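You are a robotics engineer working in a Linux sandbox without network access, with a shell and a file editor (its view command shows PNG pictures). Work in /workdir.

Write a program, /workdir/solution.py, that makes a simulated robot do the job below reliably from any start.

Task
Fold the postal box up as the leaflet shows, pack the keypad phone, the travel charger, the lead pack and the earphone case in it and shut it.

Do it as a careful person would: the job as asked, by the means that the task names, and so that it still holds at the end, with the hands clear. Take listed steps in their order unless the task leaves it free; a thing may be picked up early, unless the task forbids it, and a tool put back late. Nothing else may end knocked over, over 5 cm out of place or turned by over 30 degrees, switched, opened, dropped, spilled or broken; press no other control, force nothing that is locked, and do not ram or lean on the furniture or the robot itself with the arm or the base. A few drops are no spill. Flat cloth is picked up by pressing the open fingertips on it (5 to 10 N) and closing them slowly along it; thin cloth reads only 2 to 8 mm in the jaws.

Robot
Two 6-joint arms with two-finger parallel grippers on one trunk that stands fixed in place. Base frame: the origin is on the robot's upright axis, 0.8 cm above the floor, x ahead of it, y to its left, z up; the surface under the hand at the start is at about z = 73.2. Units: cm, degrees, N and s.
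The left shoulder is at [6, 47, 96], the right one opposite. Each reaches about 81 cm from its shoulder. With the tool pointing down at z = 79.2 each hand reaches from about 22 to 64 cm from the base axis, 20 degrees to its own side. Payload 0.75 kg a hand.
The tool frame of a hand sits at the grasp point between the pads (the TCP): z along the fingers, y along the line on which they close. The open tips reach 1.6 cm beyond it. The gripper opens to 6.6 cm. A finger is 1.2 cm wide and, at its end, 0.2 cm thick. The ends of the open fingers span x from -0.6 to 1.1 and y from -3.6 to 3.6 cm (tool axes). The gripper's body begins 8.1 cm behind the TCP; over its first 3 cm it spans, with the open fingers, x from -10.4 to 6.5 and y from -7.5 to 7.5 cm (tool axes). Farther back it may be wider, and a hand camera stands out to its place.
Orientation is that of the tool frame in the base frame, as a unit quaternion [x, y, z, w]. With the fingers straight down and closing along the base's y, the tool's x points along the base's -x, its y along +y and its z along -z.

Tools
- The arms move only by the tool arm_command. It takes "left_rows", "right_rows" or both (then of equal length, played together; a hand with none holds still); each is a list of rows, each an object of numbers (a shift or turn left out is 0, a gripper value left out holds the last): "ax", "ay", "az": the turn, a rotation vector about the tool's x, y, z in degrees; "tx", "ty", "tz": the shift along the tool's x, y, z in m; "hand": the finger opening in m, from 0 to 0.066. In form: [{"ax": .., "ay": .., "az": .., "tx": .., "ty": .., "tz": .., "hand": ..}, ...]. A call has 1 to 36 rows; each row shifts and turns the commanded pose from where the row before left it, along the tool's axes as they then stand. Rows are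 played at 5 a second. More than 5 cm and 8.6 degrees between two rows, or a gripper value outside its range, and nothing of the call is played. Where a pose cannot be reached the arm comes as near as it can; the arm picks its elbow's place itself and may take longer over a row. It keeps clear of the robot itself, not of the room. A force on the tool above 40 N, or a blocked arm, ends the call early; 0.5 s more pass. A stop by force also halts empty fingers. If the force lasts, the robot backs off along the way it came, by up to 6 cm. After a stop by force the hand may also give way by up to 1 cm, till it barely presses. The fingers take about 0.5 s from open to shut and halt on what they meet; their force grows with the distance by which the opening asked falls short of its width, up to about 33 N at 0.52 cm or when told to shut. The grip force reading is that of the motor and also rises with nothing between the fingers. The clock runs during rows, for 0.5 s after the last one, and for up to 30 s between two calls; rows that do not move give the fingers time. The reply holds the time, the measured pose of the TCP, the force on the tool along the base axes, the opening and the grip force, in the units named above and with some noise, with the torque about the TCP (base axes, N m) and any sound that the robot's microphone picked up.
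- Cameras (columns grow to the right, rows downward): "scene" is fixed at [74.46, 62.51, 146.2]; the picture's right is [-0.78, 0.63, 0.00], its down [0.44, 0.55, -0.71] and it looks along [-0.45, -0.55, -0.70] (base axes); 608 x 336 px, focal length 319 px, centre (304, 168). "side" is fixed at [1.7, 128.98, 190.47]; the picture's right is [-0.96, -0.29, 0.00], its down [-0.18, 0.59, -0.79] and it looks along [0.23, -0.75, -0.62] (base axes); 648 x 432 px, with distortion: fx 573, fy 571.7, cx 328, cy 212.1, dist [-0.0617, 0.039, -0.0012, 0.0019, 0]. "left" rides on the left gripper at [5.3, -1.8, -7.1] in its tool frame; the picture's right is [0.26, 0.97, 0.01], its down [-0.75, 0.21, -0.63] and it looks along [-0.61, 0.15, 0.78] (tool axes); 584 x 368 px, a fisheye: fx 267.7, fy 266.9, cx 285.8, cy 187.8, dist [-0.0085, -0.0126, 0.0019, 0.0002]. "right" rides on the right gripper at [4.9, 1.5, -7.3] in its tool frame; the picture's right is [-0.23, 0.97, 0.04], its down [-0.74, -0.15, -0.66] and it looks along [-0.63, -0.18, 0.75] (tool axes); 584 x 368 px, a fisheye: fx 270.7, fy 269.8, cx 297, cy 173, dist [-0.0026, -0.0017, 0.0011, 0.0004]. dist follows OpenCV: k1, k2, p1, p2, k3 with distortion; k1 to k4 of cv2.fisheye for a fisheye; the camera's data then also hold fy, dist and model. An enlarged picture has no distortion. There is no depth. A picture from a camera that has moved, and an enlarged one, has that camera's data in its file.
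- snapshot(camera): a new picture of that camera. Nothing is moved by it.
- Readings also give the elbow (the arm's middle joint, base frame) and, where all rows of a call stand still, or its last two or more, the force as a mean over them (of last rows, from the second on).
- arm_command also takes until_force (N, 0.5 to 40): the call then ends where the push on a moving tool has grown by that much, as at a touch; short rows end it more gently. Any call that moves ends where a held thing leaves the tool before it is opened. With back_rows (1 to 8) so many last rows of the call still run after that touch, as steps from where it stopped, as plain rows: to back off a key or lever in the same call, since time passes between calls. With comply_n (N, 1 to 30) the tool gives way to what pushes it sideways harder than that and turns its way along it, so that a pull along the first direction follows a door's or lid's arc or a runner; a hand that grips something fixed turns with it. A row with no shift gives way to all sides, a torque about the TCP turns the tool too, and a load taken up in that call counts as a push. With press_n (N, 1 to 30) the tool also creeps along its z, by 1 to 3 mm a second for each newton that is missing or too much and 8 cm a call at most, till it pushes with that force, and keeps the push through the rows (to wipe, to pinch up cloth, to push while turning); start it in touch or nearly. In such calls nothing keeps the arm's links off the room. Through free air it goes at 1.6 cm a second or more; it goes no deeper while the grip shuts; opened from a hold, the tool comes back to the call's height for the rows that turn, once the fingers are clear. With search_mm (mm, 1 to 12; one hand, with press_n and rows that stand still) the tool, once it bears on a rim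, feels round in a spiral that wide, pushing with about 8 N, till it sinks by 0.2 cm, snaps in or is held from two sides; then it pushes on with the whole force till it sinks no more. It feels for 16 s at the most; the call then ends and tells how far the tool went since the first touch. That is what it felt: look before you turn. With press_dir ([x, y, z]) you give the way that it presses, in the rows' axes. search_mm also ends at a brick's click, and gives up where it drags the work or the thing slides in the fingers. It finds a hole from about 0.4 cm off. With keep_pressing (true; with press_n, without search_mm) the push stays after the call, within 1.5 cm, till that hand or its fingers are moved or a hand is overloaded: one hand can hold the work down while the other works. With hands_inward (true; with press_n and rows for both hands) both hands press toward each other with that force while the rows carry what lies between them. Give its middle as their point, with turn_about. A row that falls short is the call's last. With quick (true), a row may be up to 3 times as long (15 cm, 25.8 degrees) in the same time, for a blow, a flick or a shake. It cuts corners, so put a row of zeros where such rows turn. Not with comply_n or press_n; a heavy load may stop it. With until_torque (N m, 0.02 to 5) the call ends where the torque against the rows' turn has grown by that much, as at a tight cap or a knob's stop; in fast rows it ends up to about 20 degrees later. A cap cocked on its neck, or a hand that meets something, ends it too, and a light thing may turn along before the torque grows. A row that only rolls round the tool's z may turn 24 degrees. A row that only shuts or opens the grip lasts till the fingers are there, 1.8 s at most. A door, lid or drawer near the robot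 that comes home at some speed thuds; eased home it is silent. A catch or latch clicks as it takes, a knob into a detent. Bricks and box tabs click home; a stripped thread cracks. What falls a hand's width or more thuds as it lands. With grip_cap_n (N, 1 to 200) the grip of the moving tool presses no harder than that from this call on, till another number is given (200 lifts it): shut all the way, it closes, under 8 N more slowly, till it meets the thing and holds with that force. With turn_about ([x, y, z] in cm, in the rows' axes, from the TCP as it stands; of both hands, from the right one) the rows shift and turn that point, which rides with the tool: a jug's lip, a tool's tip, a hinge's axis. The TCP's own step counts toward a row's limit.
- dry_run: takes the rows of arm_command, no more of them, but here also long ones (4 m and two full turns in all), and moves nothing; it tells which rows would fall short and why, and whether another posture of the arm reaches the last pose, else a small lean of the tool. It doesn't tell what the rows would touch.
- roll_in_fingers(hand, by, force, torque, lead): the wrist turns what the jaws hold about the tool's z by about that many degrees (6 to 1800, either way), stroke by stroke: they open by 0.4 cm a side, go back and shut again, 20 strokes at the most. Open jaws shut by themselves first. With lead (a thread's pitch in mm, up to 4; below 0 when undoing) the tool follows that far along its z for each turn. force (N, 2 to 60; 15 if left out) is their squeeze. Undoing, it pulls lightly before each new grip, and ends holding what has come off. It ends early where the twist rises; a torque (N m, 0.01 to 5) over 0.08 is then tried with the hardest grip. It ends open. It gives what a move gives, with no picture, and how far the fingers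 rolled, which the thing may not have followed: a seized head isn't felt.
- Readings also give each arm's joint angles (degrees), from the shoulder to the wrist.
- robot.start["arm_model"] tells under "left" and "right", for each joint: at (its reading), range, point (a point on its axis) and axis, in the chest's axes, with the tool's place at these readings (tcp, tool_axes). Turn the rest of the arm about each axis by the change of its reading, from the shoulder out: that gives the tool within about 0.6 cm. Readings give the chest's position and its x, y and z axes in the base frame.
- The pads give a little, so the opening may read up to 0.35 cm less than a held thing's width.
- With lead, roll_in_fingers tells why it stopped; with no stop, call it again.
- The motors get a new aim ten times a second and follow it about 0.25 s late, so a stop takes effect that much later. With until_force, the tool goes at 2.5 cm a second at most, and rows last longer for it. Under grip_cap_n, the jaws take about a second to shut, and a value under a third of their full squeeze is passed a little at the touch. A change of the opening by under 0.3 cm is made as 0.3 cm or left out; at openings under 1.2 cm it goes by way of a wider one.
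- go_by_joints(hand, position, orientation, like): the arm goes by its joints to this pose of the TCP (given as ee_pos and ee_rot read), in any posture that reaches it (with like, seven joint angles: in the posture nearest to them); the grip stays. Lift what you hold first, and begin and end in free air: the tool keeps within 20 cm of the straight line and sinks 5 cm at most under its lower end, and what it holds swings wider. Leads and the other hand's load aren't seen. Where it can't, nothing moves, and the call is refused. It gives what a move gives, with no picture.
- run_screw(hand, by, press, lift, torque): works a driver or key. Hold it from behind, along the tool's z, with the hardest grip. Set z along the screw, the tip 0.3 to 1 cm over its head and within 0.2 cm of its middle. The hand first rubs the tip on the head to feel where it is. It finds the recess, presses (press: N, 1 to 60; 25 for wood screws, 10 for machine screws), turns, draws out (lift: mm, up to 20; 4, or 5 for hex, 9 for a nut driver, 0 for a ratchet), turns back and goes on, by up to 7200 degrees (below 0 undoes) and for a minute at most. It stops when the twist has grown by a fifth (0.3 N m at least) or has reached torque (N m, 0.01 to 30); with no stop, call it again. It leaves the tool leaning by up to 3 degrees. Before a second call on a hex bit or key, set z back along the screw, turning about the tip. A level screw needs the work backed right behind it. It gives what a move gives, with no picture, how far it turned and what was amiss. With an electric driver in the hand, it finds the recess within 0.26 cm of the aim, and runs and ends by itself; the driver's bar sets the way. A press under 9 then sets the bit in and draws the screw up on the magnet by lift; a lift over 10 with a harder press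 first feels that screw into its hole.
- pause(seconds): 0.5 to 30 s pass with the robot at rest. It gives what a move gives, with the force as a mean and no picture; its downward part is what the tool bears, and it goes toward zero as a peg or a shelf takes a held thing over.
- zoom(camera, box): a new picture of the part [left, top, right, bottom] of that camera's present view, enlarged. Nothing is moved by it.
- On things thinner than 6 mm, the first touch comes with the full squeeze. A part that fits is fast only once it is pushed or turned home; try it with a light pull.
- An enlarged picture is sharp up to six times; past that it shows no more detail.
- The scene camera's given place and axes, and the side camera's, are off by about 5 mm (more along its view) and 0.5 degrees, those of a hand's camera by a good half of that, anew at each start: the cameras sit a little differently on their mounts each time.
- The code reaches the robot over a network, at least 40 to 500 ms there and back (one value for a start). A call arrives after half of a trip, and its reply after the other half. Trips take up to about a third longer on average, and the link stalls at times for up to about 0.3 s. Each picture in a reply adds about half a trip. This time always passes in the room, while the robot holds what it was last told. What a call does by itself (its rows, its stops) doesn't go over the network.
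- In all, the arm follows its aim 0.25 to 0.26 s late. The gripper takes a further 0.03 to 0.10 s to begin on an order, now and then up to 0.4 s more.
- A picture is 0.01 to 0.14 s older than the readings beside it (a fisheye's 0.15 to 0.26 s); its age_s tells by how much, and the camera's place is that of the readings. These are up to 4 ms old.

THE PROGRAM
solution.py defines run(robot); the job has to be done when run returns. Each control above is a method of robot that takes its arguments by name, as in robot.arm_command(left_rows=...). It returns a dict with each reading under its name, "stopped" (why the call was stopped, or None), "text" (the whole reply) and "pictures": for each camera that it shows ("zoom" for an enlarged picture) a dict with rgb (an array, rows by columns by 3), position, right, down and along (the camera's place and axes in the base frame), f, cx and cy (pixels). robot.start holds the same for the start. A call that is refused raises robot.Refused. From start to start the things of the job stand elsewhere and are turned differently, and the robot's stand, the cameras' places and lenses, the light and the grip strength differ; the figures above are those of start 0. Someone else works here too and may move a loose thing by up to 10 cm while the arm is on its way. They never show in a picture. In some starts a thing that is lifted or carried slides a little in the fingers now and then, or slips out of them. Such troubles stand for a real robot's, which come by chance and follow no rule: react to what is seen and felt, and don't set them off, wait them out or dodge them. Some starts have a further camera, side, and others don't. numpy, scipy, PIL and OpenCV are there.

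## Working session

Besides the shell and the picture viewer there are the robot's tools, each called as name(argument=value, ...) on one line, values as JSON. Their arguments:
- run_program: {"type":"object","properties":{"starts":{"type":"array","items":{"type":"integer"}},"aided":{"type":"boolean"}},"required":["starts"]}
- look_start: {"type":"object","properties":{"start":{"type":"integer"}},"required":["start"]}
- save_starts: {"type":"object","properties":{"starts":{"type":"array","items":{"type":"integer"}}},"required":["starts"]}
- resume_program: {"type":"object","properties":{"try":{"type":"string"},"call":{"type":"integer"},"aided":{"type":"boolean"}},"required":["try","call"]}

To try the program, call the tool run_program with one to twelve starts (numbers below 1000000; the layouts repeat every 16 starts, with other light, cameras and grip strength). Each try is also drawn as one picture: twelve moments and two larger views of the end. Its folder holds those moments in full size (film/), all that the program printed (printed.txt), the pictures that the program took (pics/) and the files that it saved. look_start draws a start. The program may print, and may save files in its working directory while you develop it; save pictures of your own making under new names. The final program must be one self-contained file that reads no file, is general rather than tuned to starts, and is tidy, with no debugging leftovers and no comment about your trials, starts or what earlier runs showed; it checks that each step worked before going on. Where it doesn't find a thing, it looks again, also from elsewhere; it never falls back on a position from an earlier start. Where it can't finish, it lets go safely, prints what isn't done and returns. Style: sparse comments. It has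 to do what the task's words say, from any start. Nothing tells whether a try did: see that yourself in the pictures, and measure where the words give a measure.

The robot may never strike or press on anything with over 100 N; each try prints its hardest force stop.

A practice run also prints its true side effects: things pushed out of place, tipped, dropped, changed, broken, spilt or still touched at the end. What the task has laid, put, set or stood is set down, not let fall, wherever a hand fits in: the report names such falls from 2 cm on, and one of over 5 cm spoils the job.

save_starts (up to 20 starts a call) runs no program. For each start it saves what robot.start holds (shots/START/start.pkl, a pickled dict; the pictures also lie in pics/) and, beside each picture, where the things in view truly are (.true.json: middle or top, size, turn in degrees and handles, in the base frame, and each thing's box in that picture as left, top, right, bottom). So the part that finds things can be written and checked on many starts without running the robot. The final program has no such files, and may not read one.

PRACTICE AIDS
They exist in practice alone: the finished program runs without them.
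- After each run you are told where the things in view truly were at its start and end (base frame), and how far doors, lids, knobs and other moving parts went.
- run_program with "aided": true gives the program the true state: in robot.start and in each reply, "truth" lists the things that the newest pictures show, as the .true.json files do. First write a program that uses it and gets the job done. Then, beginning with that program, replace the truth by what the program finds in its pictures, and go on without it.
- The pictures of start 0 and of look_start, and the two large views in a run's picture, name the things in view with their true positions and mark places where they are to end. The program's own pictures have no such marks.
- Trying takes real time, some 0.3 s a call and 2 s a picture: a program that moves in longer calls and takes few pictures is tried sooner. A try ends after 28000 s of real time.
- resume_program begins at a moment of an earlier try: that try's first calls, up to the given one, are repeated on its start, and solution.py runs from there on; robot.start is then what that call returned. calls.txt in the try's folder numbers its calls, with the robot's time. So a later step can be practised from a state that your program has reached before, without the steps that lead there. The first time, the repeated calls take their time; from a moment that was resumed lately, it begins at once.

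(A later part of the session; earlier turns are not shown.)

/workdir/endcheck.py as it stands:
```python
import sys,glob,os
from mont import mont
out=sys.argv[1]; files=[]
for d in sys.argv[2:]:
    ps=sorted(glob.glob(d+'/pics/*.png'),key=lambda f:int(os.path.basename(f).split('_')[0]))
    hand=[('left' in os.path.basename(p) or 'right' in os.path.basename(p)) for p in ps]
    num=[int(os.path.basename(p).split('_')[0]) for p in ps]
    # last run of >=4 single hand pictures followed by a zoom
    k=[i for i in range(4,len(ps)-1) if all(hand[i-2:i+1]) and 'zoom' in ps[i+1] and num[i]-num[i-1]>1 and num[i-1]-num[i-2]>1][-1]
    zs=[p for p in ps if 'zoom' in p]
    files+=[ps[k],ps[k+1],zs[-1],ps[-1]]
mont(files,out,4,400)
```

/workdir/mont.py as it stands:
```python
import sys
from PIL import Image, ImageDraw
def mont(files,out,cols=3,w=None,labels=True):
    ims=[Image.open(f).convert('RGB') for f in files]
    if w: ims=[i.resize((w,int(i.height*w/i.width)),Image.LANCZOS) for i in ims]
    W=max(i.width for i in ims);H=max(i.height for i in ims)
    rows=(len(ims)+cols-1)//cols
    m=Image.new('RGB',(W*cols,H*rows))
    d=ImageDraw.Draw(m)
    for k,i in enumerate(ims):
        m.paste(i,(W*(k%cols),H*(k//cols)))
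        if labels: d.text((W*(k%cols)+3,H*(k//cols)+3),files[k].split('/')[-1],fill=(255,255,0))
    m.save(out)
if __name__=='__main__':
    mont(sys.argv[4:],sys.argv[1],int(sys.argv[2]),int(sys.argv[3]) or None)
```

run_program(starts=[130136,130153,130170,130187,130204,130221,130238,130255])

```text
start 130136: the program ran to its end; ended at 1539 s after 1066 calls; force stops 1, the hardest at 40 N; side effects: none; picture: runs/113_start130136/film.png
truly, at the start (base frame, cm): postal box middle [45.3, -1.3, 74.0], turned 169.0 degrees; keypad phone middle [45.4, 33.3, 74.7], turned -114.0 degrees; postal box inside top [45.3, -1.5, 74.1], turned 169.0 degrees; travel charger middle [44.2, -48.2, 75.0], turned 9.0 degrees; lead pack middle [31.8, -44.2, 74.9], turned -13.0 degrees; earphone case middle [62.4, 26.5, 74.9], turned 24.0 degrees; postal box right front ear middle [34.1, 12.3, 74.0], turned to -0.0 degrees (shut 90.0, open 0.0); postal box lid middle [41.2, -22.6, 74.0], turned to 0.0 degrees (shut 90.0, open 0.0); postal box right lid wing middle [28.7, -20.5, 74.0], turned to 0.0 degrees (shut 90.0, open 0.0); postal box right side middle [31.9, 1.3, 74.0], turned to 0.0 degrees (shut 90.0, open 0.0); postal box lid flap middle [39.2, -32.6, 74.0], turned to 0.0 degrees (shut 90.0, open 0.0); postal box back wall middle [43.2, -12.2, 74.0], turned to -0.0 degrees (shut 90.0, open 0.0); postal box right back ear middle [29.9, -9.6, 74.0], turned to 0.0 degrees (shut 90.0, open 0.0); postal box front wall middle [47.4, 9.6, 74.0], turned to -0.0 degrees (shut 90.0, open 0.0); postal box wall top middle [48.0, 12.4, 74.0], turned to -0.0 degrees (shut 90.0, open 0.0); postal box inner wall middle [48.5, 15.0, 74.0], turned to -0.0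 degrees (shut 90.0, open 0.0)
truly, at the end (base frame, cm): postal box middle [47.2, -2.7, 74.0], turned 21.0 degrees; keypad phone middle [42.4, 0.2, 75.0], turned -69.0 degrees; travel charger middle [53.5, -3.9, 75.3], turned 112.0 degrees; lead pack middle [43.9, -7.1, 75.2], turned -69.0 degrees; earphone case middle [51.5, 3.0, 75.2], turned 21.0 degrees; postal box left front ear middle [42.5, -13.4, 76.4], turned to 89.6 degrees (shut 90.0, open 0.0); postal box left side middle [36.8, -6.6, 76.4], turned to 89.6 degrees (shut 90.0, open 0.0); postal box wall top middle [50.2, -10.5, 78.9], turned to 80.7 degrees (shut 90.0, open 0.0); postal box left lid wing middle [37.0, -6.1, 76.6], turned to 88.9 degrees (shut 90.0, open 0.0); postal box front wall middle [50.3, -10.8, 76.4], turned to 89.5 degrees (shut 90.0, open 0.0); postal box inner wall middle [50.0, -10.1, 76.6], turned to 98.3 degrees (shut 90.0, open 0.0); postal box lid flap middle [49.9, -9.7, 76.2], turned to 85.0 degrees (shut 90.0, open 0.0); postal box back wall middle [44.1, 5.5, 76.4], turned to 87.6 degrees (shut 90.0, open 0.0); postal box left back ear middle [36.4, 2.1, 76.4], turned to 89.4 degrees (shut 90.0, open 0.0); postal box right back ear middle [52.1, 8.1, 76.4], turned to 89.4 degrees (shut 90.0, open 0.0); postal box lid middle [46.9, -2.0, 78.5], turned to 94.8 degrees (shut 90.0, open 0.0)
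truly, parts that move: postal box right front ear turns from 90 (shut) to 0 (open) degrees: -0 at the start, -77.1 to 168 on the way, 89.6 at the end; postal box lid turns from 90 (shut) to 0 (open) degrees: 0 at the start, -0.4 to 94.8 on the way, 94.8 at the end; postal box right lid wing turns from 90 (shut) to 0 (open) degrees: 0 at the start, 0 to 166.5 on the way, 87.9 at the end; postal box right side turns from 90 (shut) to 0 (open) degrees: 0 at the start, 0 to 160.6 on the way, 89.6 at the end; postal box lid flap turns from 90 (shut) to 0 (open) degrees: 0 at the start, 0 to 125.1 on the way, 85 at the end; postal box back wall turns from 90 (shut) to 0 (open) degrees: -0 at the start, -1.4 to 90.5 on the way, 87.6 at the end; postal box right back ear turns from 90 (shut) to 0 (open) degrees: 0 at the start, -77 to 172 on the way, 89.4 at the end; postal box front wall turns from 90 (shut) to 0 (open) degrees: -0 at the start, -0 to 90.7 on the way, 89.5 at the end
trying again: stopped in row 4 (left hand): the force on the tool passed its limit at 40 N (the readings are from after the stop); the commanded pose is now the measured one

start 130153: the program ran to its end; ended at 2468 s after 1290 calls; force stops 0; side effects: none; picture: runs/113_start130153/film.png
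truly, at the start (base frame, cm): postal box middle [32.4, 2.6, 74.9], turned -164.0 degrees; keypad phone middle [37.2, -42.5, 75.6], turned -108.0 degrees; postal box inside top [32.5, 2.4, 75.1], turned -164.0 degrees; travel charger middle [55.5, -36.1, 75.8], turned 128.0 degrees; lead pack middle [26.9, 40.3, 75.9], turned -109.0 degrees; earphone case middle [42.4, 24.5, 75.8], turned 56.0 degrees; postal box front wall middle [29.3, 13.3, 74.9], turned to -0.0 degrees (shut 90.0, open 0.0); postal box wall top middle [28.6, 15.9, 74.9], turned to -0.0 degrees (shut 90.0, open 0.0); postal box inner wall middle [27.8, 18.6, 74.9], turned to -0.0 degrees (shut 90.0, open 0.0); postal box left front ear middle [42.4, 17.2, 74.9], turned to -0.0 degrees (shut 90.0, open 0.0); postal box back wall middle [35.5, -8.1, 74.9], turned to -0.0 degrees (shut 90.0, open 0.0); postal box left side middle [45.5, 6.4, 74.9], turned to 0.0 degrees (shut 90.0, open 0.0); postal box lid middle [38.5, -18.3, 74.9], turned to 0.0 degrees (shut 90.0, open 0.0); postal box right back ear middle [22.5, -11.9, 74.9], turned to 0.0 degrees (shut 90.0, open 0.0); postal box right front ear middle [16.2, 9.6, 74.9], turned to -0.0 degrees (shut 90.0, open 0.0); postal box right lid wing middle [26.5, -22.1, 74.9], turned to 0.0 degrees (shut 90.0, open 0.0)
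truly, at the end (base frame, cm): postal box middle [38.9, 0.4, 74.9], turned 171.0 degrees; keypad phone middle [41.4, -4.4, 75.9], turned 82.0 degrees; travel charger middle [34.3, 4.2, 76.1], turned 81.0 degrees; lead pack middle [43.4, 2.6, 76.2], turned 81.0 degrees; earphone case middle [32.5, -2.1, 76.1], turned 171.0 degrees; postal box wall top middle [40.2, 8.6, 79.9], turned to 79.5 degrees (shut 90.0, open 0.0); postal box front wall middle [40.2, 8.9, 77.4], turned to 89.5 degrees (shut 90.0, open 0.0); postal box back wall middle [37.5, -8.3, 77.4], turned to 87.6 degrees (shut 90.0, open 0.0); postal box inner wall middle [40.1, 8.2, 77.6], turned to 99.5 degrees (shut 90.0, open 0.0); postal box lid flap middle [40.1, 7.8, 77.2], turned to 85.0 degrees (shut 90.0, open 0.0); postal box left back ear middle [45.9, -9.2, 77.4], turned to 89.5 degrees (shut 90.0, open 0.0); postal box right side middle [27.9, 2.1, 77.4], turned to 89.6 degrees (shut 90.0, open 0.0); postal box right lid wing middle [28.3, 1.6, 77.6], turned to 90.9 degrees (shut 90.0, open 0.0); postal box lid middle [38.8, -0.3, 79.5], turned to 94.7 degrees (shut 90.0, open 0.0); postal box left lid wing middle [49.1, -1.7, 77.6], turned to 98.3 degrees (shut 90.0, open 0.0); label carton middle [68.3, 49.1, 76.9], turned -110.0 degrees
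truly, parts that move: postal box front wall turns from 90 (shut) to 0 (open) degrees: -0 at the start, -0 to 91 on the way, 89.5 at the end; postal box wall top turns from 90 (shut) to 0 (open) degrees: -0 at the start, -0 to 98.4 on the way, 79.5 at the end; postal box inner wall turns from 90 (shut) to 0 (open) degrees: -0 at the start, -0.2 to 111.5 on the way, 99.5 at the end; postal box left front ear turns from 90 (shut) to 0 (open) degrees: -0 at the start, -78.9 to 164.2 on the way, 89.6 at the end; postal box back wall turns from 90 (shut) to 0 (open) degrees: -0 at the start, -0.9 to 90.6 on the way, 87.6 at the end; postal box left side turns from 90 (shut) to 0 (open) degrees: 0 at the start, 0 to 161.5 on the way, 90.5 at the end; postal box lid turns from 90 (shut) to 0 (open) degrees: 0 at the start, -0.4 to 94.7 on the way, 94.7 at the end; postal box right back ear turns from 90 (shut) to 0 (open) degrees: 0 at the start, -78.9 to 172 on the way, 89.4 at the end
trying again: the wing- does not come up
trying again: the wing- does not come up
trying again: the wing- does not come up

start 130170: the program ran to its end; ended at 1596 s after 1059 calls; force stops 0; side effects: none; picture: runs/113_start130170/film.png
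truly, at the start (base frame, cm): postal box middle [41.3, 9.3, 73.8], turned -175.0 degrees; keypad phone middle [30.0, 34.4, 74.4], turned 60.0 degrees; postal box inside top [41.3, 9.1, 73.9], turned -175.0 degrees; travel charger middle [53.8, -35.7, 74.7], turned 140.0 degrees; lead pack middle [40.4, -37.0, 74.7], turned 15.0 degrees; earphone case middle [43.9, 41.1, 74.7], turned -177.0 degrees; postal box inner wall middle [39.9, 25.9, 73.8], turned to -0.0 degrees (shut 90.0, open 0.0); postal box wall top middle [40.1, 23.1, 73.8], turned to -0.0 degrees (shut 90.0, open 0.0); postal box front wall middle [40.4, 20.4, 73.8], turned to -0.0 degrees (shut 90.0, open 0.0); postal box right lid wing middle [30.5, -13.7, 73.8], turned to 0.0 degrees (shut 90.0, open 0.0); postal box left front ear middle [53.9, 21.6, 73.8], turned to -0.0 degrees (shut 90.0, open 0.0); postal box lid middle [43.0, -12.4, 73.8], turned to 0.0 degrees (shut 90.0, open 0.0); postal box right back ear middle [28.6, -2.9, 73.8], turned to 0.0 degrees (shut 90.0, open 0.0); postal box back wall middle [42.2, -1.8, 73.8], turned to -0.0 degrees (shut 90.0, open 0.0); postal box right front ear middle [26.8, 19.4, 73.8], turned to -0.0 degrees (shut 90.0, open 0.0); postal box lid flap middle [43.9, -22.5, 73.8], turned to 0.0 degrees (shut 90.0, open 0.0)
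truly, at the end (base frame, cm): postal box middle [42.0, -3.1, 73.8], turned 160.0 degrees; keypad phone middle [43.8, -9.2, 74.7], turned -114.0 degrees; postal box inside top [41.9, -3.3, 73.9], turned 160.0 degrees; travel charger middle [38.2, 1.8, 75.0], turned 70.0 degrees; lead pack middle [46.9, -2.6, 75.0], turned 67.0 degrees; earphone case middle [35.1, -4.4, 75.0], turned -20.0 degrees; postal box back wall middle [39.0, -11.3, 76.2], turned to 88.2 degrees (shut 90.0, open 0.0); postal box left back ear middle [47.0, -13.8, 76.2], turned to 89.8 degrees (shut 90.0, open 0.0); postal box right back ear middle [31.2, -8.1, 76.2], turned to 89.8 degrees (shut 90.0, open 0.0); postal box right front ear middle [37.1, 7.5, 76.3], turned to 89.6 degrees (shut 90.0, open 0.0); postal box wall top middle [44.8, 4.7, 78.7], turned to 80.2 degrees (shut 90.0, open 0.0); postal box lid middle [41.8, -3.7, 78.4], turned to 94.0 degrees (shut 90.0, open 0.0); postal box front wall middle [45.0, 5.0, 76.2], turned to 89.5 degrees (shut 90.0, open 0.0); postal box inner wall middle [44.7, 4.4, 76.4], turned to 98.8 degrees (shut 90.0, open 0.0); postal box lid flap middle [44.6, 3.9, 76.0], turned to 85.9 degrees (shut 90.0, open 0.0); postal box right side middle [31.5, 0.7, 76.2], turned to 89.6 degrees (shut 90.0, open 0.0)
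truly, parts that move: postal box inner wall turns from 90 (shut) to 0 (open) degrees: -0 at the start, -0 to 110.5 on the way, 98.8 at the end; postal box wall top turns from 90 (shut) to 0 (open) degrees: -0 at the start, -0.2 to 98.5 on the way, 80.2 at the end; postal box front wall turns from 90 (shut) to 0 (open) degrees: -0 at the start, -0 to 91 on the way, 89.5 at the end; postal box right lid wing turns from 90 (shut) to 0 (open) degrees: 0 at the start, 0 to 166.9 on the way, 88.7 at the end; postal box left front ear turns from 90 (shut) to 0 (open) degrees: -0 at the start, -78.9 to 170.9 on the way, 89.6 at the end; postal box lid turns from 90 (shut) to 0 (open) degrees: 0 at the start, -0.4 to 94 on the way, 94 at the end; postal box right back ear turns from 90 (shut) to 0 (open) degrees: 0 at the start, -77.8 to 171.5 on the way, 89.8 at the end; postal box back wall turns from 90 (shut) to 0 (open) degrees: -0 at the start, -0.1 to 90.6 on the way, 88.2 at the end

start 130187: the program ran to its end; ended at 1751 s after 999 calls; force stops 0; side effects: none; picture: runs/113_start130187/film.png
truly, at the start (base frame, cm): postal box middle [37.9, -7.6, 74.4], turned 158.0 degrees; keypad phone middle [38.1, 38.3, 75.1], turned 170.0 degrees; postal box inside top [37.8, -7.7, 74.6], turned 158.0 degrees; travel charger middle [52.7, -32.0, 75.4], turned -142.0 degrees; lead pack middle [38.7, -49.0, 75.2], turned -4.0 degrees; earphone case middle [62.9, 24.4, 75.4], turned -156.0 degrees; postal box right front ear middle [29.6, 8.0, 74.4], turned to -0.0 degrees (shut 90.0, open 0.0); postal box back wall middle [33.6, -17.9, 74.4], turned to -0.0 degrees (shut 90.0, open 0.0); postal box lid middle [29.6, -27.7, 74.4], turned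 to 0.0 degrees (shut 90.0, open 0.0); postal box right side middle [25.3, -2.4, 74.4], turned to 0.0 degrees (shut 90.0, open 0.0); postal box left back ear middle [46.2, -23.0, 74.4], turned to 0.0 degrees (shut 90.0, open 0.0); postal box left lid wing middle [41.2, -32.8, 74.4], turned to 0.0 degrees (shut 90.0, open 0.0); postal box front wall middle [42.1, 2.7, 74.4], turned to -0.0 degrees (shut 90.0, open 0.0); postal box wall top middle [43.2, 5.3, 74.4], turned to -0.0 degrees (shut 90.0, open 0.0); postal box inner wall middle [44.2, 7.8, 74.4], turned to -0.0 degrees (shut 90.0, open 0.0); postal box right back ear middle [21.1, -12.7, 74.4], turned to 0.0 degrees (shut 90.0, open 0.0)
truly, at the end (base frame, cm): postal box middle [48.2, -4.0, 74.4], turned 147.0 degrees; keypad phone middle [48.8, -10.4, 75.4], turned -124.0 degrees; postal box inside top [48.1, -4.1, 74.6], turned 147.0 degrees; travel charger middle [45.5, 0.8, 75.7], turned -122.0 degrees; lead pack middle [52.8, -4.4, 75.5], turned -123.0 degrees; earphone case middle [41.1, -4.3, 75.7], turned 148.0 degrees; postal box back wall middle [43.4, -11.3, 76.9], turned to 87.5 degrees (shut 90.0, open 0.0); postal box left back ear middle [50.7, -15.6, 76.9], turned to 89.4 degrees (shut 90.0, open 0.0); postal box right back ear middle [36.6, -6.4, 76.9], turned to 89.4 degrees (shut 90.0, open 0.0); postal box lid middle [47.8, -4.6, 79.2], turned to 93.5 degrees (shut 90.0, open 0.0); postal box right side middle [38.9, 2.1, 76.9], turned to 89.6 degrees (shut 90.0, open 0.0); postal box right lid wing middle [39.1, 1.4, 77.3], turned to 93.6 degrees (shut 90.0, open 0.0); postal box left lid wing middle [56.9, -10.2, 77.3], turned to 92.0 degrees (shut 90.0, open 0.0); postal box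 left side middle [57.6, -10.1, 76.9], turned to 90.2 degrees (shut 90.0, open 0.0); postal box wall top middle [52.8, 3.0, 79.3], turned to 90.6 degrees (shut 90.0, open 0.0); postal box front wall middle [53.0, 3.3, 76.9], turned to 89.4 degrees (shut 90.0, open 0.0)
truly, parts that move: postal box right front ear turns from 90 (shut) to 0 (open) degrees: -0 at the start, -78.9 to 170.5 on the way, 89.6 at the end; postal box back wall turns from 90 (shut) to 0 (open) degrees: -0 at the start, -0.5 to 90.6 on the way, 87.5 at the end; postal box lid turns from 90 (shut) to 0 (open) degrees: 0 at the start, -0.4 to 93.5 on the way, 93.5 at the end; postal box right side turns from 90 (shut) to 0 (open) degrees: 0 at the start, 0 to 161.5 on the way, 89.6 at the end; postal box left back ear turns from 90 (shut) to 0 (open) degrees: 0 at the start, -78.9 to 170.5 on the way, 89.4 at the end; postal box left lid wing turns from 90 (shut) to 0 (open) degrees: 0 at the start, 0 to 172 on the way, 92 at the end; postal box front wall turns from 90 (shut) to 0 (open) degrees: -0 at the start, -0 to 90.8 on the way, 89.4 at the end; postal box wall top turns from 90 (shut) to 0 (open) degrees: -0 at the start, -0.1 to 98.7 on the way, 90.6 at the end

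start 130204: the program ran to its end; ended at 1883 s after 1290 calls; force stops 0; side effects: none; picture: runs/113_start130204/film.png
truly, at the start (base frame, cm): postal box middle [42.2, -2.1, 73.6], turned -176.0 degrees; keypad phone middle [43.6, 25.2, 74.2], turned 86.0 degrees; postal box inside top [42.2, -2.2, 73.7], turned -176.0 degrees; travel charger middle [47.7, -45.6, 74.5], turned 55.0 degrees; lead pack middle [63.3, 21.8, 74.5], turned -115.0 degrees; earphone case middle [59.1, -34.2, 74.4], turned -70.0 degrees; postal box lid middle [43.5, -23.7, 73.6], turned to 0.0 degrees (shut 90.0, open 0.0); postal box lid flap middle [44.2, -33.9, 73.6], turned to 0.0 degrees (shut 90.0, open 0.0); postal box right lid wing middle [31.0, -24.8, 73.6], turned to 0.0 degrees (shut 90.0, open 0.0); postal box back wall middle [42.9, -13.2, 73.6], turned to -0.0 degrees (shut 90.0, open 0.0); postal box left lid wing middle [56.1, -23.3, 73.6], turned to 0.0 degrees (shut 90.0, open 0.0); postal box right back ear middle [29.3, -13.9, 73.6], turned to 0.0 degrees (shut 90.0, open 0.0); postal box right front ear middle [27.9, 8.3, 73.6], turned to -0.0 degrees (shut 90.0, open 0.0); postal box left back ear middle [56.5, -12.3, 73.6], turned to 0.0 degrees (shut 90.0, open 0.0); postal box right side middle [28.6, -2.9, 73.6], turned to 0.0 degrees (shut 90.0, open 0.0); postal box front wall middle [41.5, 9.0, 73.6], turned to -0.0 degrees (shut 90.0, open 0.0)
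truly, at the end (base frame, cm): postal box middle [42.3, 1.6, 73.6], turned -173.0 degrees; keypad phone middle [46.0, -1.9, 74.5], turned -83.0 degrees; postal box inside top [42.3, 1.4, 73.7], turned -173.0 degrees; travel charger middle [36.8, 4.4, 74.8], turned 97.0 degrees; lead pack middle [46.5, 5.0, 74.8], turned -83.0 degrees; earphone case middle [36.8, -2.6, 74.7], turned -173.0 degrees; postal box wall top middle [41.3, 9.9, 78.5], turned to 80.7 degrees (shut 90.0, open 0.0); postal box front wall middle [41.3, 10.2, 76.0], turned to 89.5 degrees (shut 90.0, open 0.0); postal box inner wall middle [41.4, 9.5, 76.2], turned to 98.3 degrees (shut 90.0, open 0.0); postal box right back ear middle [34.9, -7.6, 76.0], turned to 90.6 degrees (shut 90.0, open 0.0); postal box lid flap middle [41.4, 9.1, 75.8], turned to 86.5 degrees (shut 90.0, open 0.0); postal box back wall middle [43.3, -7.1, 76.0], turned to 88.8 degrees (shut 90.0, open 0.0); postal box lid middle [42.4, 1.0, 78.1], turned to 93.5 degrees (shut 90.0, open 0.0); postal box right lid wing middle [31.6, 0.0, 76.2], turned to 87.9 degrees (shut 90.0, open 0.0); postal box right side middle [31.2, 0.3, 76.0], turned to 89.5 degrees (shut 90.0, open 0.0); postal box left back ear middle [51.5, -5.7, 76.0], turned to 89.5 degrees (shut 90.0, open 0.0)
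truly, parts that move: postal box lid turns from 90 (shut) to 0 (open) degrees: 0 at the start, -0.3 to 93.5 on the way, 93.5 at the end; postal box lid flap turns from 90 (shut) to 0 (open) degrees: 0 at the start, 0 to 128.5 on the way, 86.5 at the end; postal box right lid wing turns from 90 (shut) to 0 (open) degrees: 0 at the start, 0 to 167 on the way, 87.9 at the end; postal box back wall turns from 90 (shut) to 0 (open) degrees: -0 at the start, -0.7 to 90.5 on the way, 88.8 at the end; postal box left lid wing turns from 90 (shut) to 0 (open) degrees: 0 at the start, 0 to 168.4 on the way, 90.5 at the end; postal box right back ear turns from 90 (shut) to 0 (open) degrees: 0 at the start, -78.5 to 170.7 on the way, 90.6 at the end; postal box right front ear turns from 90 (shut) to 0 (open) degrees: -0 at the start, -78.5 to 171.2 on the way, 89.6 at the end; postal box left back ear turns from 90 (shut) to 0 (open) degrees: 0 at the start, -78.8 to 166.1 on the way, 89.5 at the end
trying again: the side+ does not come up
trying again: the flap does not come up

start 130221: the program ran to its end; ended at 2010 s after 1285 calls; force stops 0; side effects: none; picture: runs/113_start130221/film.png
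truly, at the start (base frame, cm): postal box middle [38.6, -0.5, 73.7], turned 170.0 degrees; keypad phone middle [32.9, 32.8, 74.4], turned -156.0 degrees; postal box inside top [38.6, -0.7, 73.9], turned 170.0 degrees; travel charger middle [53.8, -32.4, 74.6], turned -40.0 degrees; lead pack middle [43.9, 28.9, 74.5], turned -20.0 degrees; earphone case middle [35.8, -41.4, 74.7], turned 174.0 degrees; postal box inner wall middle [41.4, 15.9, 73.7], turned to -0.0 degrees (shut 90.0, open 0.0); postal box lid middle [35.0, -21.9, 73.7], turned to 0.0 degrees (shut 90.0, open 0.0); postal box wall top middle [41.0, 13.2, 73.7], turned to -0.0 degrees (shut 90.0, open 0.0); postal box front wall middle [40.5, 10.5, 73.7], turned to -0.0 degrees (shut 90.0, open 0.0); postal box back wall middle [36.8, -11.5, 73.7], turned to -0.0 degrees (shut 90.0, open 0.0); postal box right front ear middle [27.1, 12.9, 73.7], turned to -0.0 degrees (shut 90.0, open 0.0); postal box left lid wing middle [47.4, -24.3, 73.7], turned to 0.0 degrees (shut 90.0, open 0.0); postal box lid flap middle [33.3, -31.9, 73.7], turned to 0.0 degrees (shut 90.0, open 0.0); postal box left back ear middle [50.2, -13.7, 73.7], turned to 0.0 degrees (shut 90.0, open 0.0); postal box right lid wing middle [22.5, -20.1, 73.7], turned to 0.0 degrees (shut 90.0, open 0.0)
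truly, at the end (base frame, cm): postal box middle [39.6, 0.2, 73.7], turned 169.0 degrees; keypad phone middle [42.5, -4.9, 74.7], turned -100.0 degrees; postal box inside top [39.6, 0.0, 73.9], turned 169.0 degrees; travel charger middle [35.3, 4.4, 74.9], turned -102.0 degrees; lead pack middle [44.6, 2.0, 74.8], turned 80.0 degrees; earphone case middle [33.1, -2.5, 75.0], turned 170.0 degrees; postal box back wall middle [38.0, -8.4, 76.2], turned to 87.5 degrees (shut 90.0, open 0.0); postal box wall top middle [41.2, 8.4, 78.7], turned to 80.5 degrees (shut 90.0, open 0.0); postal box front wall middle [41.3, 8.7, 76.2], turned to 89.5 degrees (shut 90.0, open 0.0); postal box right back ear middle [29.8, -6.4, 76.2], turned to 89.4 degrees (shut 90.0, open 0.0); postal box inner wall middle [41.1, 8.0, 76.3], turned to 98.6 degrees (shut 90.0, open 0.0); postal box left back ear middle [46.3, -9.5, 76.1], turned to 89.5 degrees (shut 90.0, open 0.0); postal box lid flap middle [41.0, 7.6, 76.3], turned to 86.2 degrees (shut 90.0, open 0.0); postal box right side middle [28.7, 2.3, 76.2], turned to 89.6 degrees (shut 90.0, open 0.0); postal box right lid wing middle [29.0, 1.8, 76.6], turned to 88.9 degrees (shut 90.0, open 0.0); postal box lid middle [39.5, -0.5, 78.5], turned to 93.5 degrees (shut 90.0, open 0.0)
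truly, parts that move: postal box inner wall turns from 90 (shut) to 0 (open) degrees: -0 at the start, -1.3 to 112 on the way, 98.6 at the end; postal box lid turns from 90 (shut) to 0 (open) degrees: 0 at the start, -0.4 to 93.5 on the way, 93.5 at the end; postal box wall top turns from 90 (shut) to 0 (open) degrees: -0 at the start, -0 to 98.7 on the way, 80.5 at the end; postal box front wall turns from 90 (shut) to 0 (open) degrees: -0 at the start, -0 to 90.9 on the way, 89.5 at the end; postal box back wall turns from 90 (shut) to 0 (open) degrees: -0 at the start, -0.2 to 90.6 on the way, 87.5 at the end; postal box right front ear turns from 90 (shut) to 0 (open) degrees: -0 at the start, -78.9 to 169 on the way, 89.6 at the end; postal box left lid wing turns from 90 (shut) to 0 (open) degrees: 0 at the start, 0 to 172 on the way, 90.9 at the end; postal box lid flap turns from 90 (shut) to 0 (open) degrees: 0 at the start, 0 to 126.9 on the way, 86.2 at the end
trying again: the keypad phone is not to be found
trying again: the keypad phone has moved
trying again: the keypad phone has moved

start 130238: the program ran to its end; ended at 1674 s after 1095 calls; force stops 0; side effects: none; picture: runs/113_start130238/film.png
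truly, at the start (base frame, cm): postal box middle [47.6, 4.5, 73.5], turned 165.0 degrees; keypad phone middle [43.6, 33.7, 74.2], turned 157.0 degrees; postal box inside top [47.6, 4.3, 73.6], turned 165.0 degrees; travel charger middle [32.0, -36.0, 74.5], turned -7.0 degrees; lead pack middle [55.1, 33.1, 74.3], turned 44.0 degrees; earphone case middle [56.2, -37.5, 74.5], turned 32.0 degrees; postal box lid middle [41.9, -16.5, 73.5], turned to 0.0 degrees (shut 90.0, open 0.0); postal box lid flap middle [39.2, -26.3, 73.5], turned to 0.0 degrees (shut 90.0, open 0.0); postal box right front ear middle [37.5, 18.9, 73.5], turned to -0.0 degrees (shut 90.0, open 0.0); postal box left lid wing middle [54.0, -20.1, 73.5], turned to 0.0 degrees (shut 90.0, open 0.0); postal box back wall middle [44.7, -6.3, 73.5], turned to -0.0 degrees (shut 90.0, open 0.0); postal box right lid wing middle [29.7, -13.5, 73.5], turned to 0.0 degrees (shut 90.0, open 0.0); postal box right side middle [34.5, 8.1, 73.5], turned to 0.0 degrees (shut 90.0, open 0.0); postal box front wall middle [50.6, 15.2, 73.5], turned to -0.0 degrees (shut 90.0, open 0.0); postal box wall top middle [51.3, 17.9, 73.5], turned to -0.0 degrees (shut 90.0, open 0.0); postal box inner wall middle [52.0, 20.5, 73.5], turned to -0.0 degrees (shut 90.0, open 0.0)
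truly, at the end (base frame, cm): postal box middle [41.8, -1.7, 73.5], turned 167.0 degrees; keypad phone middle [43.9, -6.8, 74.5], turned 76.0 degrees; postal box inside top [41.8, -1.8, 73.6], turned 167.0 degrees; travel charger middle [37.4, 2.7, 74.8], turned -102.0 degrees; lead pack middle [47.0, 0.3, 74.6], turned -103.0 degrees; earphone case middle [35.1, -3.7, 74.8], turned 167.0 degrees; postal box back wall middle [39.8, -10.2, 76.0], turned to 87.6 degrees (shut 90.0, open 0.0); postal box right back ear middle [31.7, -7.9, 76.0], turned to 89.8 degrees (shut 90.0, open 0.0); postal box left back ear middle [48.1, -11.7, 75.9], turned to 89.4 degrees (shut 90.0, open 0.0); postal box wall top middle [43.7, 6.5, 78.5], turned to 80.3 degrees (shut 90.0, open 0.0); postal box front wall middle [43.8, 6.8, 76.0], turned to 89.5 degrees (shut 90.0, open 0.0); postal box inner wall middle [43.6, 6.1, 76.1], turned to 98.8 degrees (shut 90.0, open 0.0); postal box lid flap middle [43.5, 5.6, 75.7], turned to 85.0 degrees (shut 90.0, open 0.0); postal box lid middle [41.6, -2.4, 78.1], turned to 94.7 degrees (shut 90.0, open 0.0); postal box right side middle [30.9, 0.9, 76.0], turned to 89.7 degrees (shut 90.0, open 0.0); postal box right lid wing middle [31.3, 0.3, 76.2], turned to 90.7 degrees (shut 90.0, open 0.0)
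truly, parts that move: postal box lid turns from 90 (shut) to 0 (open) degrees: 0 at the start, -0.7 to 94.8 on the way, 94.7 at the end; postal box lid flap turns from 90 (shut) to 0 (open) degrees: 0 at the start, 0 to 126.6 on the way, 85 at the end; postal box right front ear turns from 90 (shut) to 0 (open) degrees: -0 at the start, -78.9 to 170.6 on the way, 89.6 at the end; postal box left lid wing turns from 90 (shut) to 0 (open) degrees: 0 at the start, 0 to 168.1 on the way, 89.4 at the end; postal box back wall turns from 90 (shut) to 0 (open) degrees: -0 at the start, -0.4 to 91.4 on the way, 87.6 at the end; postal box right lid wing turns from 90 (shut) to 0 (open) degrees: 0 at the start, 0 to 170.4 on the way, 90.7 at the end; postal box right side turns from 90 (shut) to 0 (open) degrees: 0 at the start, 0 to 161.3 on the way, 89.7 at the end; postal box front wall turns from 90 (shut) to 0 (open) degrees: -0 at the start, -0 to 90.9 on the way, 89.5 at the end

start 130255: the program ran to its end; ended at 2092 s after 1310 calls; force stops 0; side effects: none; picture: runs/113_start130255/film.png
truly, at the start (base frame, cm): postal box middle [41.8, 1.7, 73.6], turned -175.0 degrees; keypad phone middle [50.8, -39.0, 74.3], turned 10.0 degrees; postal box inside top [41.8, 1.6, 73.8], turned -175.0 degrees; travel charger middle [63.0, -38.6, 74.5], turned -13.0 degrees; lead pack middle [32.0, 31.6, 74.4], turned 36.0 degrees; earphone case middle [43.0, 35.3, 74.5], turned 10.0 degrees; postal box inner wall middle [40.3, 18.3, 73.6], turned to -0.0 degrees (shut 90.0, open 0.0); postal box wall top middle [40.6, 15.6, 73.6], turned to -0.0 degrees (shut 90.0, open 0.0); postal box front wall middle [40.8, 12.8, 73.6], turned to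 -0.0 degrees (shut 90.0, open 0.0); postal box right front ear middle [27.2, 11.8, 73.6], turned to -0.0 degrees (shut 90.0, open 0.0); postal box lid middle [43.7, -19.9, 73.6], turned to 0.0 degrees (shut 90.0, open 0.0); postal box right lid wing middle [31.1, -21.3, 73.6], turned to 0.0 degrees (shut 90.0, open 0.0); postal box back wall middle [42.7, -9.3, 73.6], turned to -0.0 degrees (shut 90.0, open 0.0); postal box right back ear middle [29.2, -10.5, 73.6], turned to 0.0 degrees (shut 90.0, open 0.0); postal box lid flap middle [44.6, -30.0, 73.6], turned to 0.0 degrees (shut 90.0, open 0.0); postal box left front ear middle [54.3, 14.1, 73.6], turned to -0.0 degrees (shut 90.0, open 0.0)
truly, at the end (base frame, cm): postal box middle [44.6, 4.8, 73.6], turned 167.0 degrees; keypad phone middle [47.1, -0.3, 74.6], turned 77.0 degrees; postal box inside top [44.5, 4.6, 73.8], turned 167.0 degrees; travel charger middle [63.0, -38.6, 74.5], turned -13.0 degrees; lead pack middle [50.0, 6.3, 74.7], turned -103.0 degrees; earphone case middle [37.9, 2.5, 74.8], turned 166.0 degrees; postal box lid flap middle [38.8, -19.7, 88.3], turned to 65.1 degrees (shut 90.0, open 0.0); postal box lid middle [40.2, -13.8, 81.4], turned to 1.1 degrees (shut 90.0, open 0.0); postal box right lid wing middle [30.0, -10.5, 83.2], turned to 91.6 degrees (shut 90.0, open 0.0); postal box right front ear middle [38.4, 14.8, 76.2], turned to 89.6 degrees (shut 90.0, open 0.0); postal box left lid wing middle [50.8, -15.4, 83.2], turned to 91.1 degrees (shut 90.0, open 0.0); postal box wall top middle [46.5, 12.9, 78.6], turned to 79.5 degrees (shut 90.0, open 0.0); postal box front wall middle [46.6, 13.2, 76.1], turned to 89.5 degrees (shut 90.0, open 0.0); postal box inner wall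 middle [46.4, 12.6, 76.3], turned to 99.5 degrees (shut 90.0, open 0.0); postal box right side middle [33.7, 7.3, 76.1], turned to 88.7 degrees (shut 90.0, open 0.0); postal box back wall middle [42.1, -5.6, 75.1], turned to 36.0 degrees (shut 90.0, open 0.0)
truly, parts that move: postal box inner wall turns from 90 (shut) to 0 (open) degrees: -0 at the start, -0 to 111 on the way, 99.5 at the end; postal box wall top turns from 90 (shut) to 0 (open) degrees: -0 at the start, -0 to 97.8 on the way, 79.5 at the end; postal box front wall turns from 90 (shut) to 0 (open) degrees: -0 at the start, -0 to 90.7 on the way, 89.5 at the end; postal box right front ear turns from 90 (shut) to 0 (open) degrees: -0 at the start, -77.3 to 168.3 on the way, 89.6 at the end; postal box lid turns from 90 (shut) to 0 (open) degrees: 0 at the start, -0.4 to 15.6 on the way, 1.1 at the end; postal box right lid wing turns from 90 (shut) to 0 (open) degrees: 0 at the start, 0 to 168.3 on the way, 91.6 at the end; postal box back wall turns from 90 (shut) to 0 (open) degrees: -0 at the start, -0.2 to 90.5 on the way, 36 at the end; postal box right back ear turns from 90 (shut) to 0 (open) degrees: 0 at the start, -77.2 to 169.6 on the way, 90.9 at the end
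the hands find no room
the hands find no room
the hands find no room
the hands find no room
not done: find box again, pack, shut lid
```

```bash
cd /workdir && python3 endcheck.py /tmp/e1.png runs/113_start130136 runs/113_start130153 runs/113_start130170 runs/113_start130187; python3 endcheck.py /tmp/e2.png runs/113_start130204 runs/113_start130221 runs/113_start130238 runs/113_start130255; wc -l src/*; tail -30 runs/113_start130255/calls.txt; grep -n "find no room" src/*
```

```text
   207 src/a_base.py
    52 src/b_kin.py
   124 src/c_box.py
    28 src/c_item.py
   137 src/d_arm.py
   186 src/e_rig.py
   121 src/f_sight.py
   299 src/g_moves.py
    75 src/h_plan.py
   154 src/h_watch.py
   204 src/h_x_survey.py
   155 src/h_y_handle.py
   259 src/i_fold.py
   138 src/j_job.py
    27 src/x_dev.py
    88 src/x_job.py
  2254 total
1281 2043.5 s snapshot
1282 2043.9 s snapshot
1283 2047.8 s arm_command
1284 2048.0 s snapshot
1285 2051.9 s arm_command
1286 2052.2 s snapshot
1287 2052.6 s snapshot
1288 2053.0 s snapshot
1289 2053.4 s snapshot
1290 2053.8 s snapshot
1291 2059.1 s arm_command
1292 2059.3 s snapshot
1293 2061.6 s arm_command
1294 2061.9 s snapshot
1295 2062.3 s snapshot
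1296 2062.8 s snapshot
1297 2063.2 s snapshot
1298 2063.6 s snapshot
1299 2068.4 s arm_command
1300 2068.7 s snapshot
1301 2073.0 s arm_command
1302 2073.3 s snapshot
1303 2073.7 s snapshot
1304 2074.1 s snapshot
1305 2074.6 s snapshot
1306 2075.0 s snapshot
1307 2079.4 s arm_command
1308 2079.7 s snapshot
1309 2088.3 s arm_command
1310 2092.3 s arm_command
src/i_fold.py:58:            raise Failed('the hands find no room')
```

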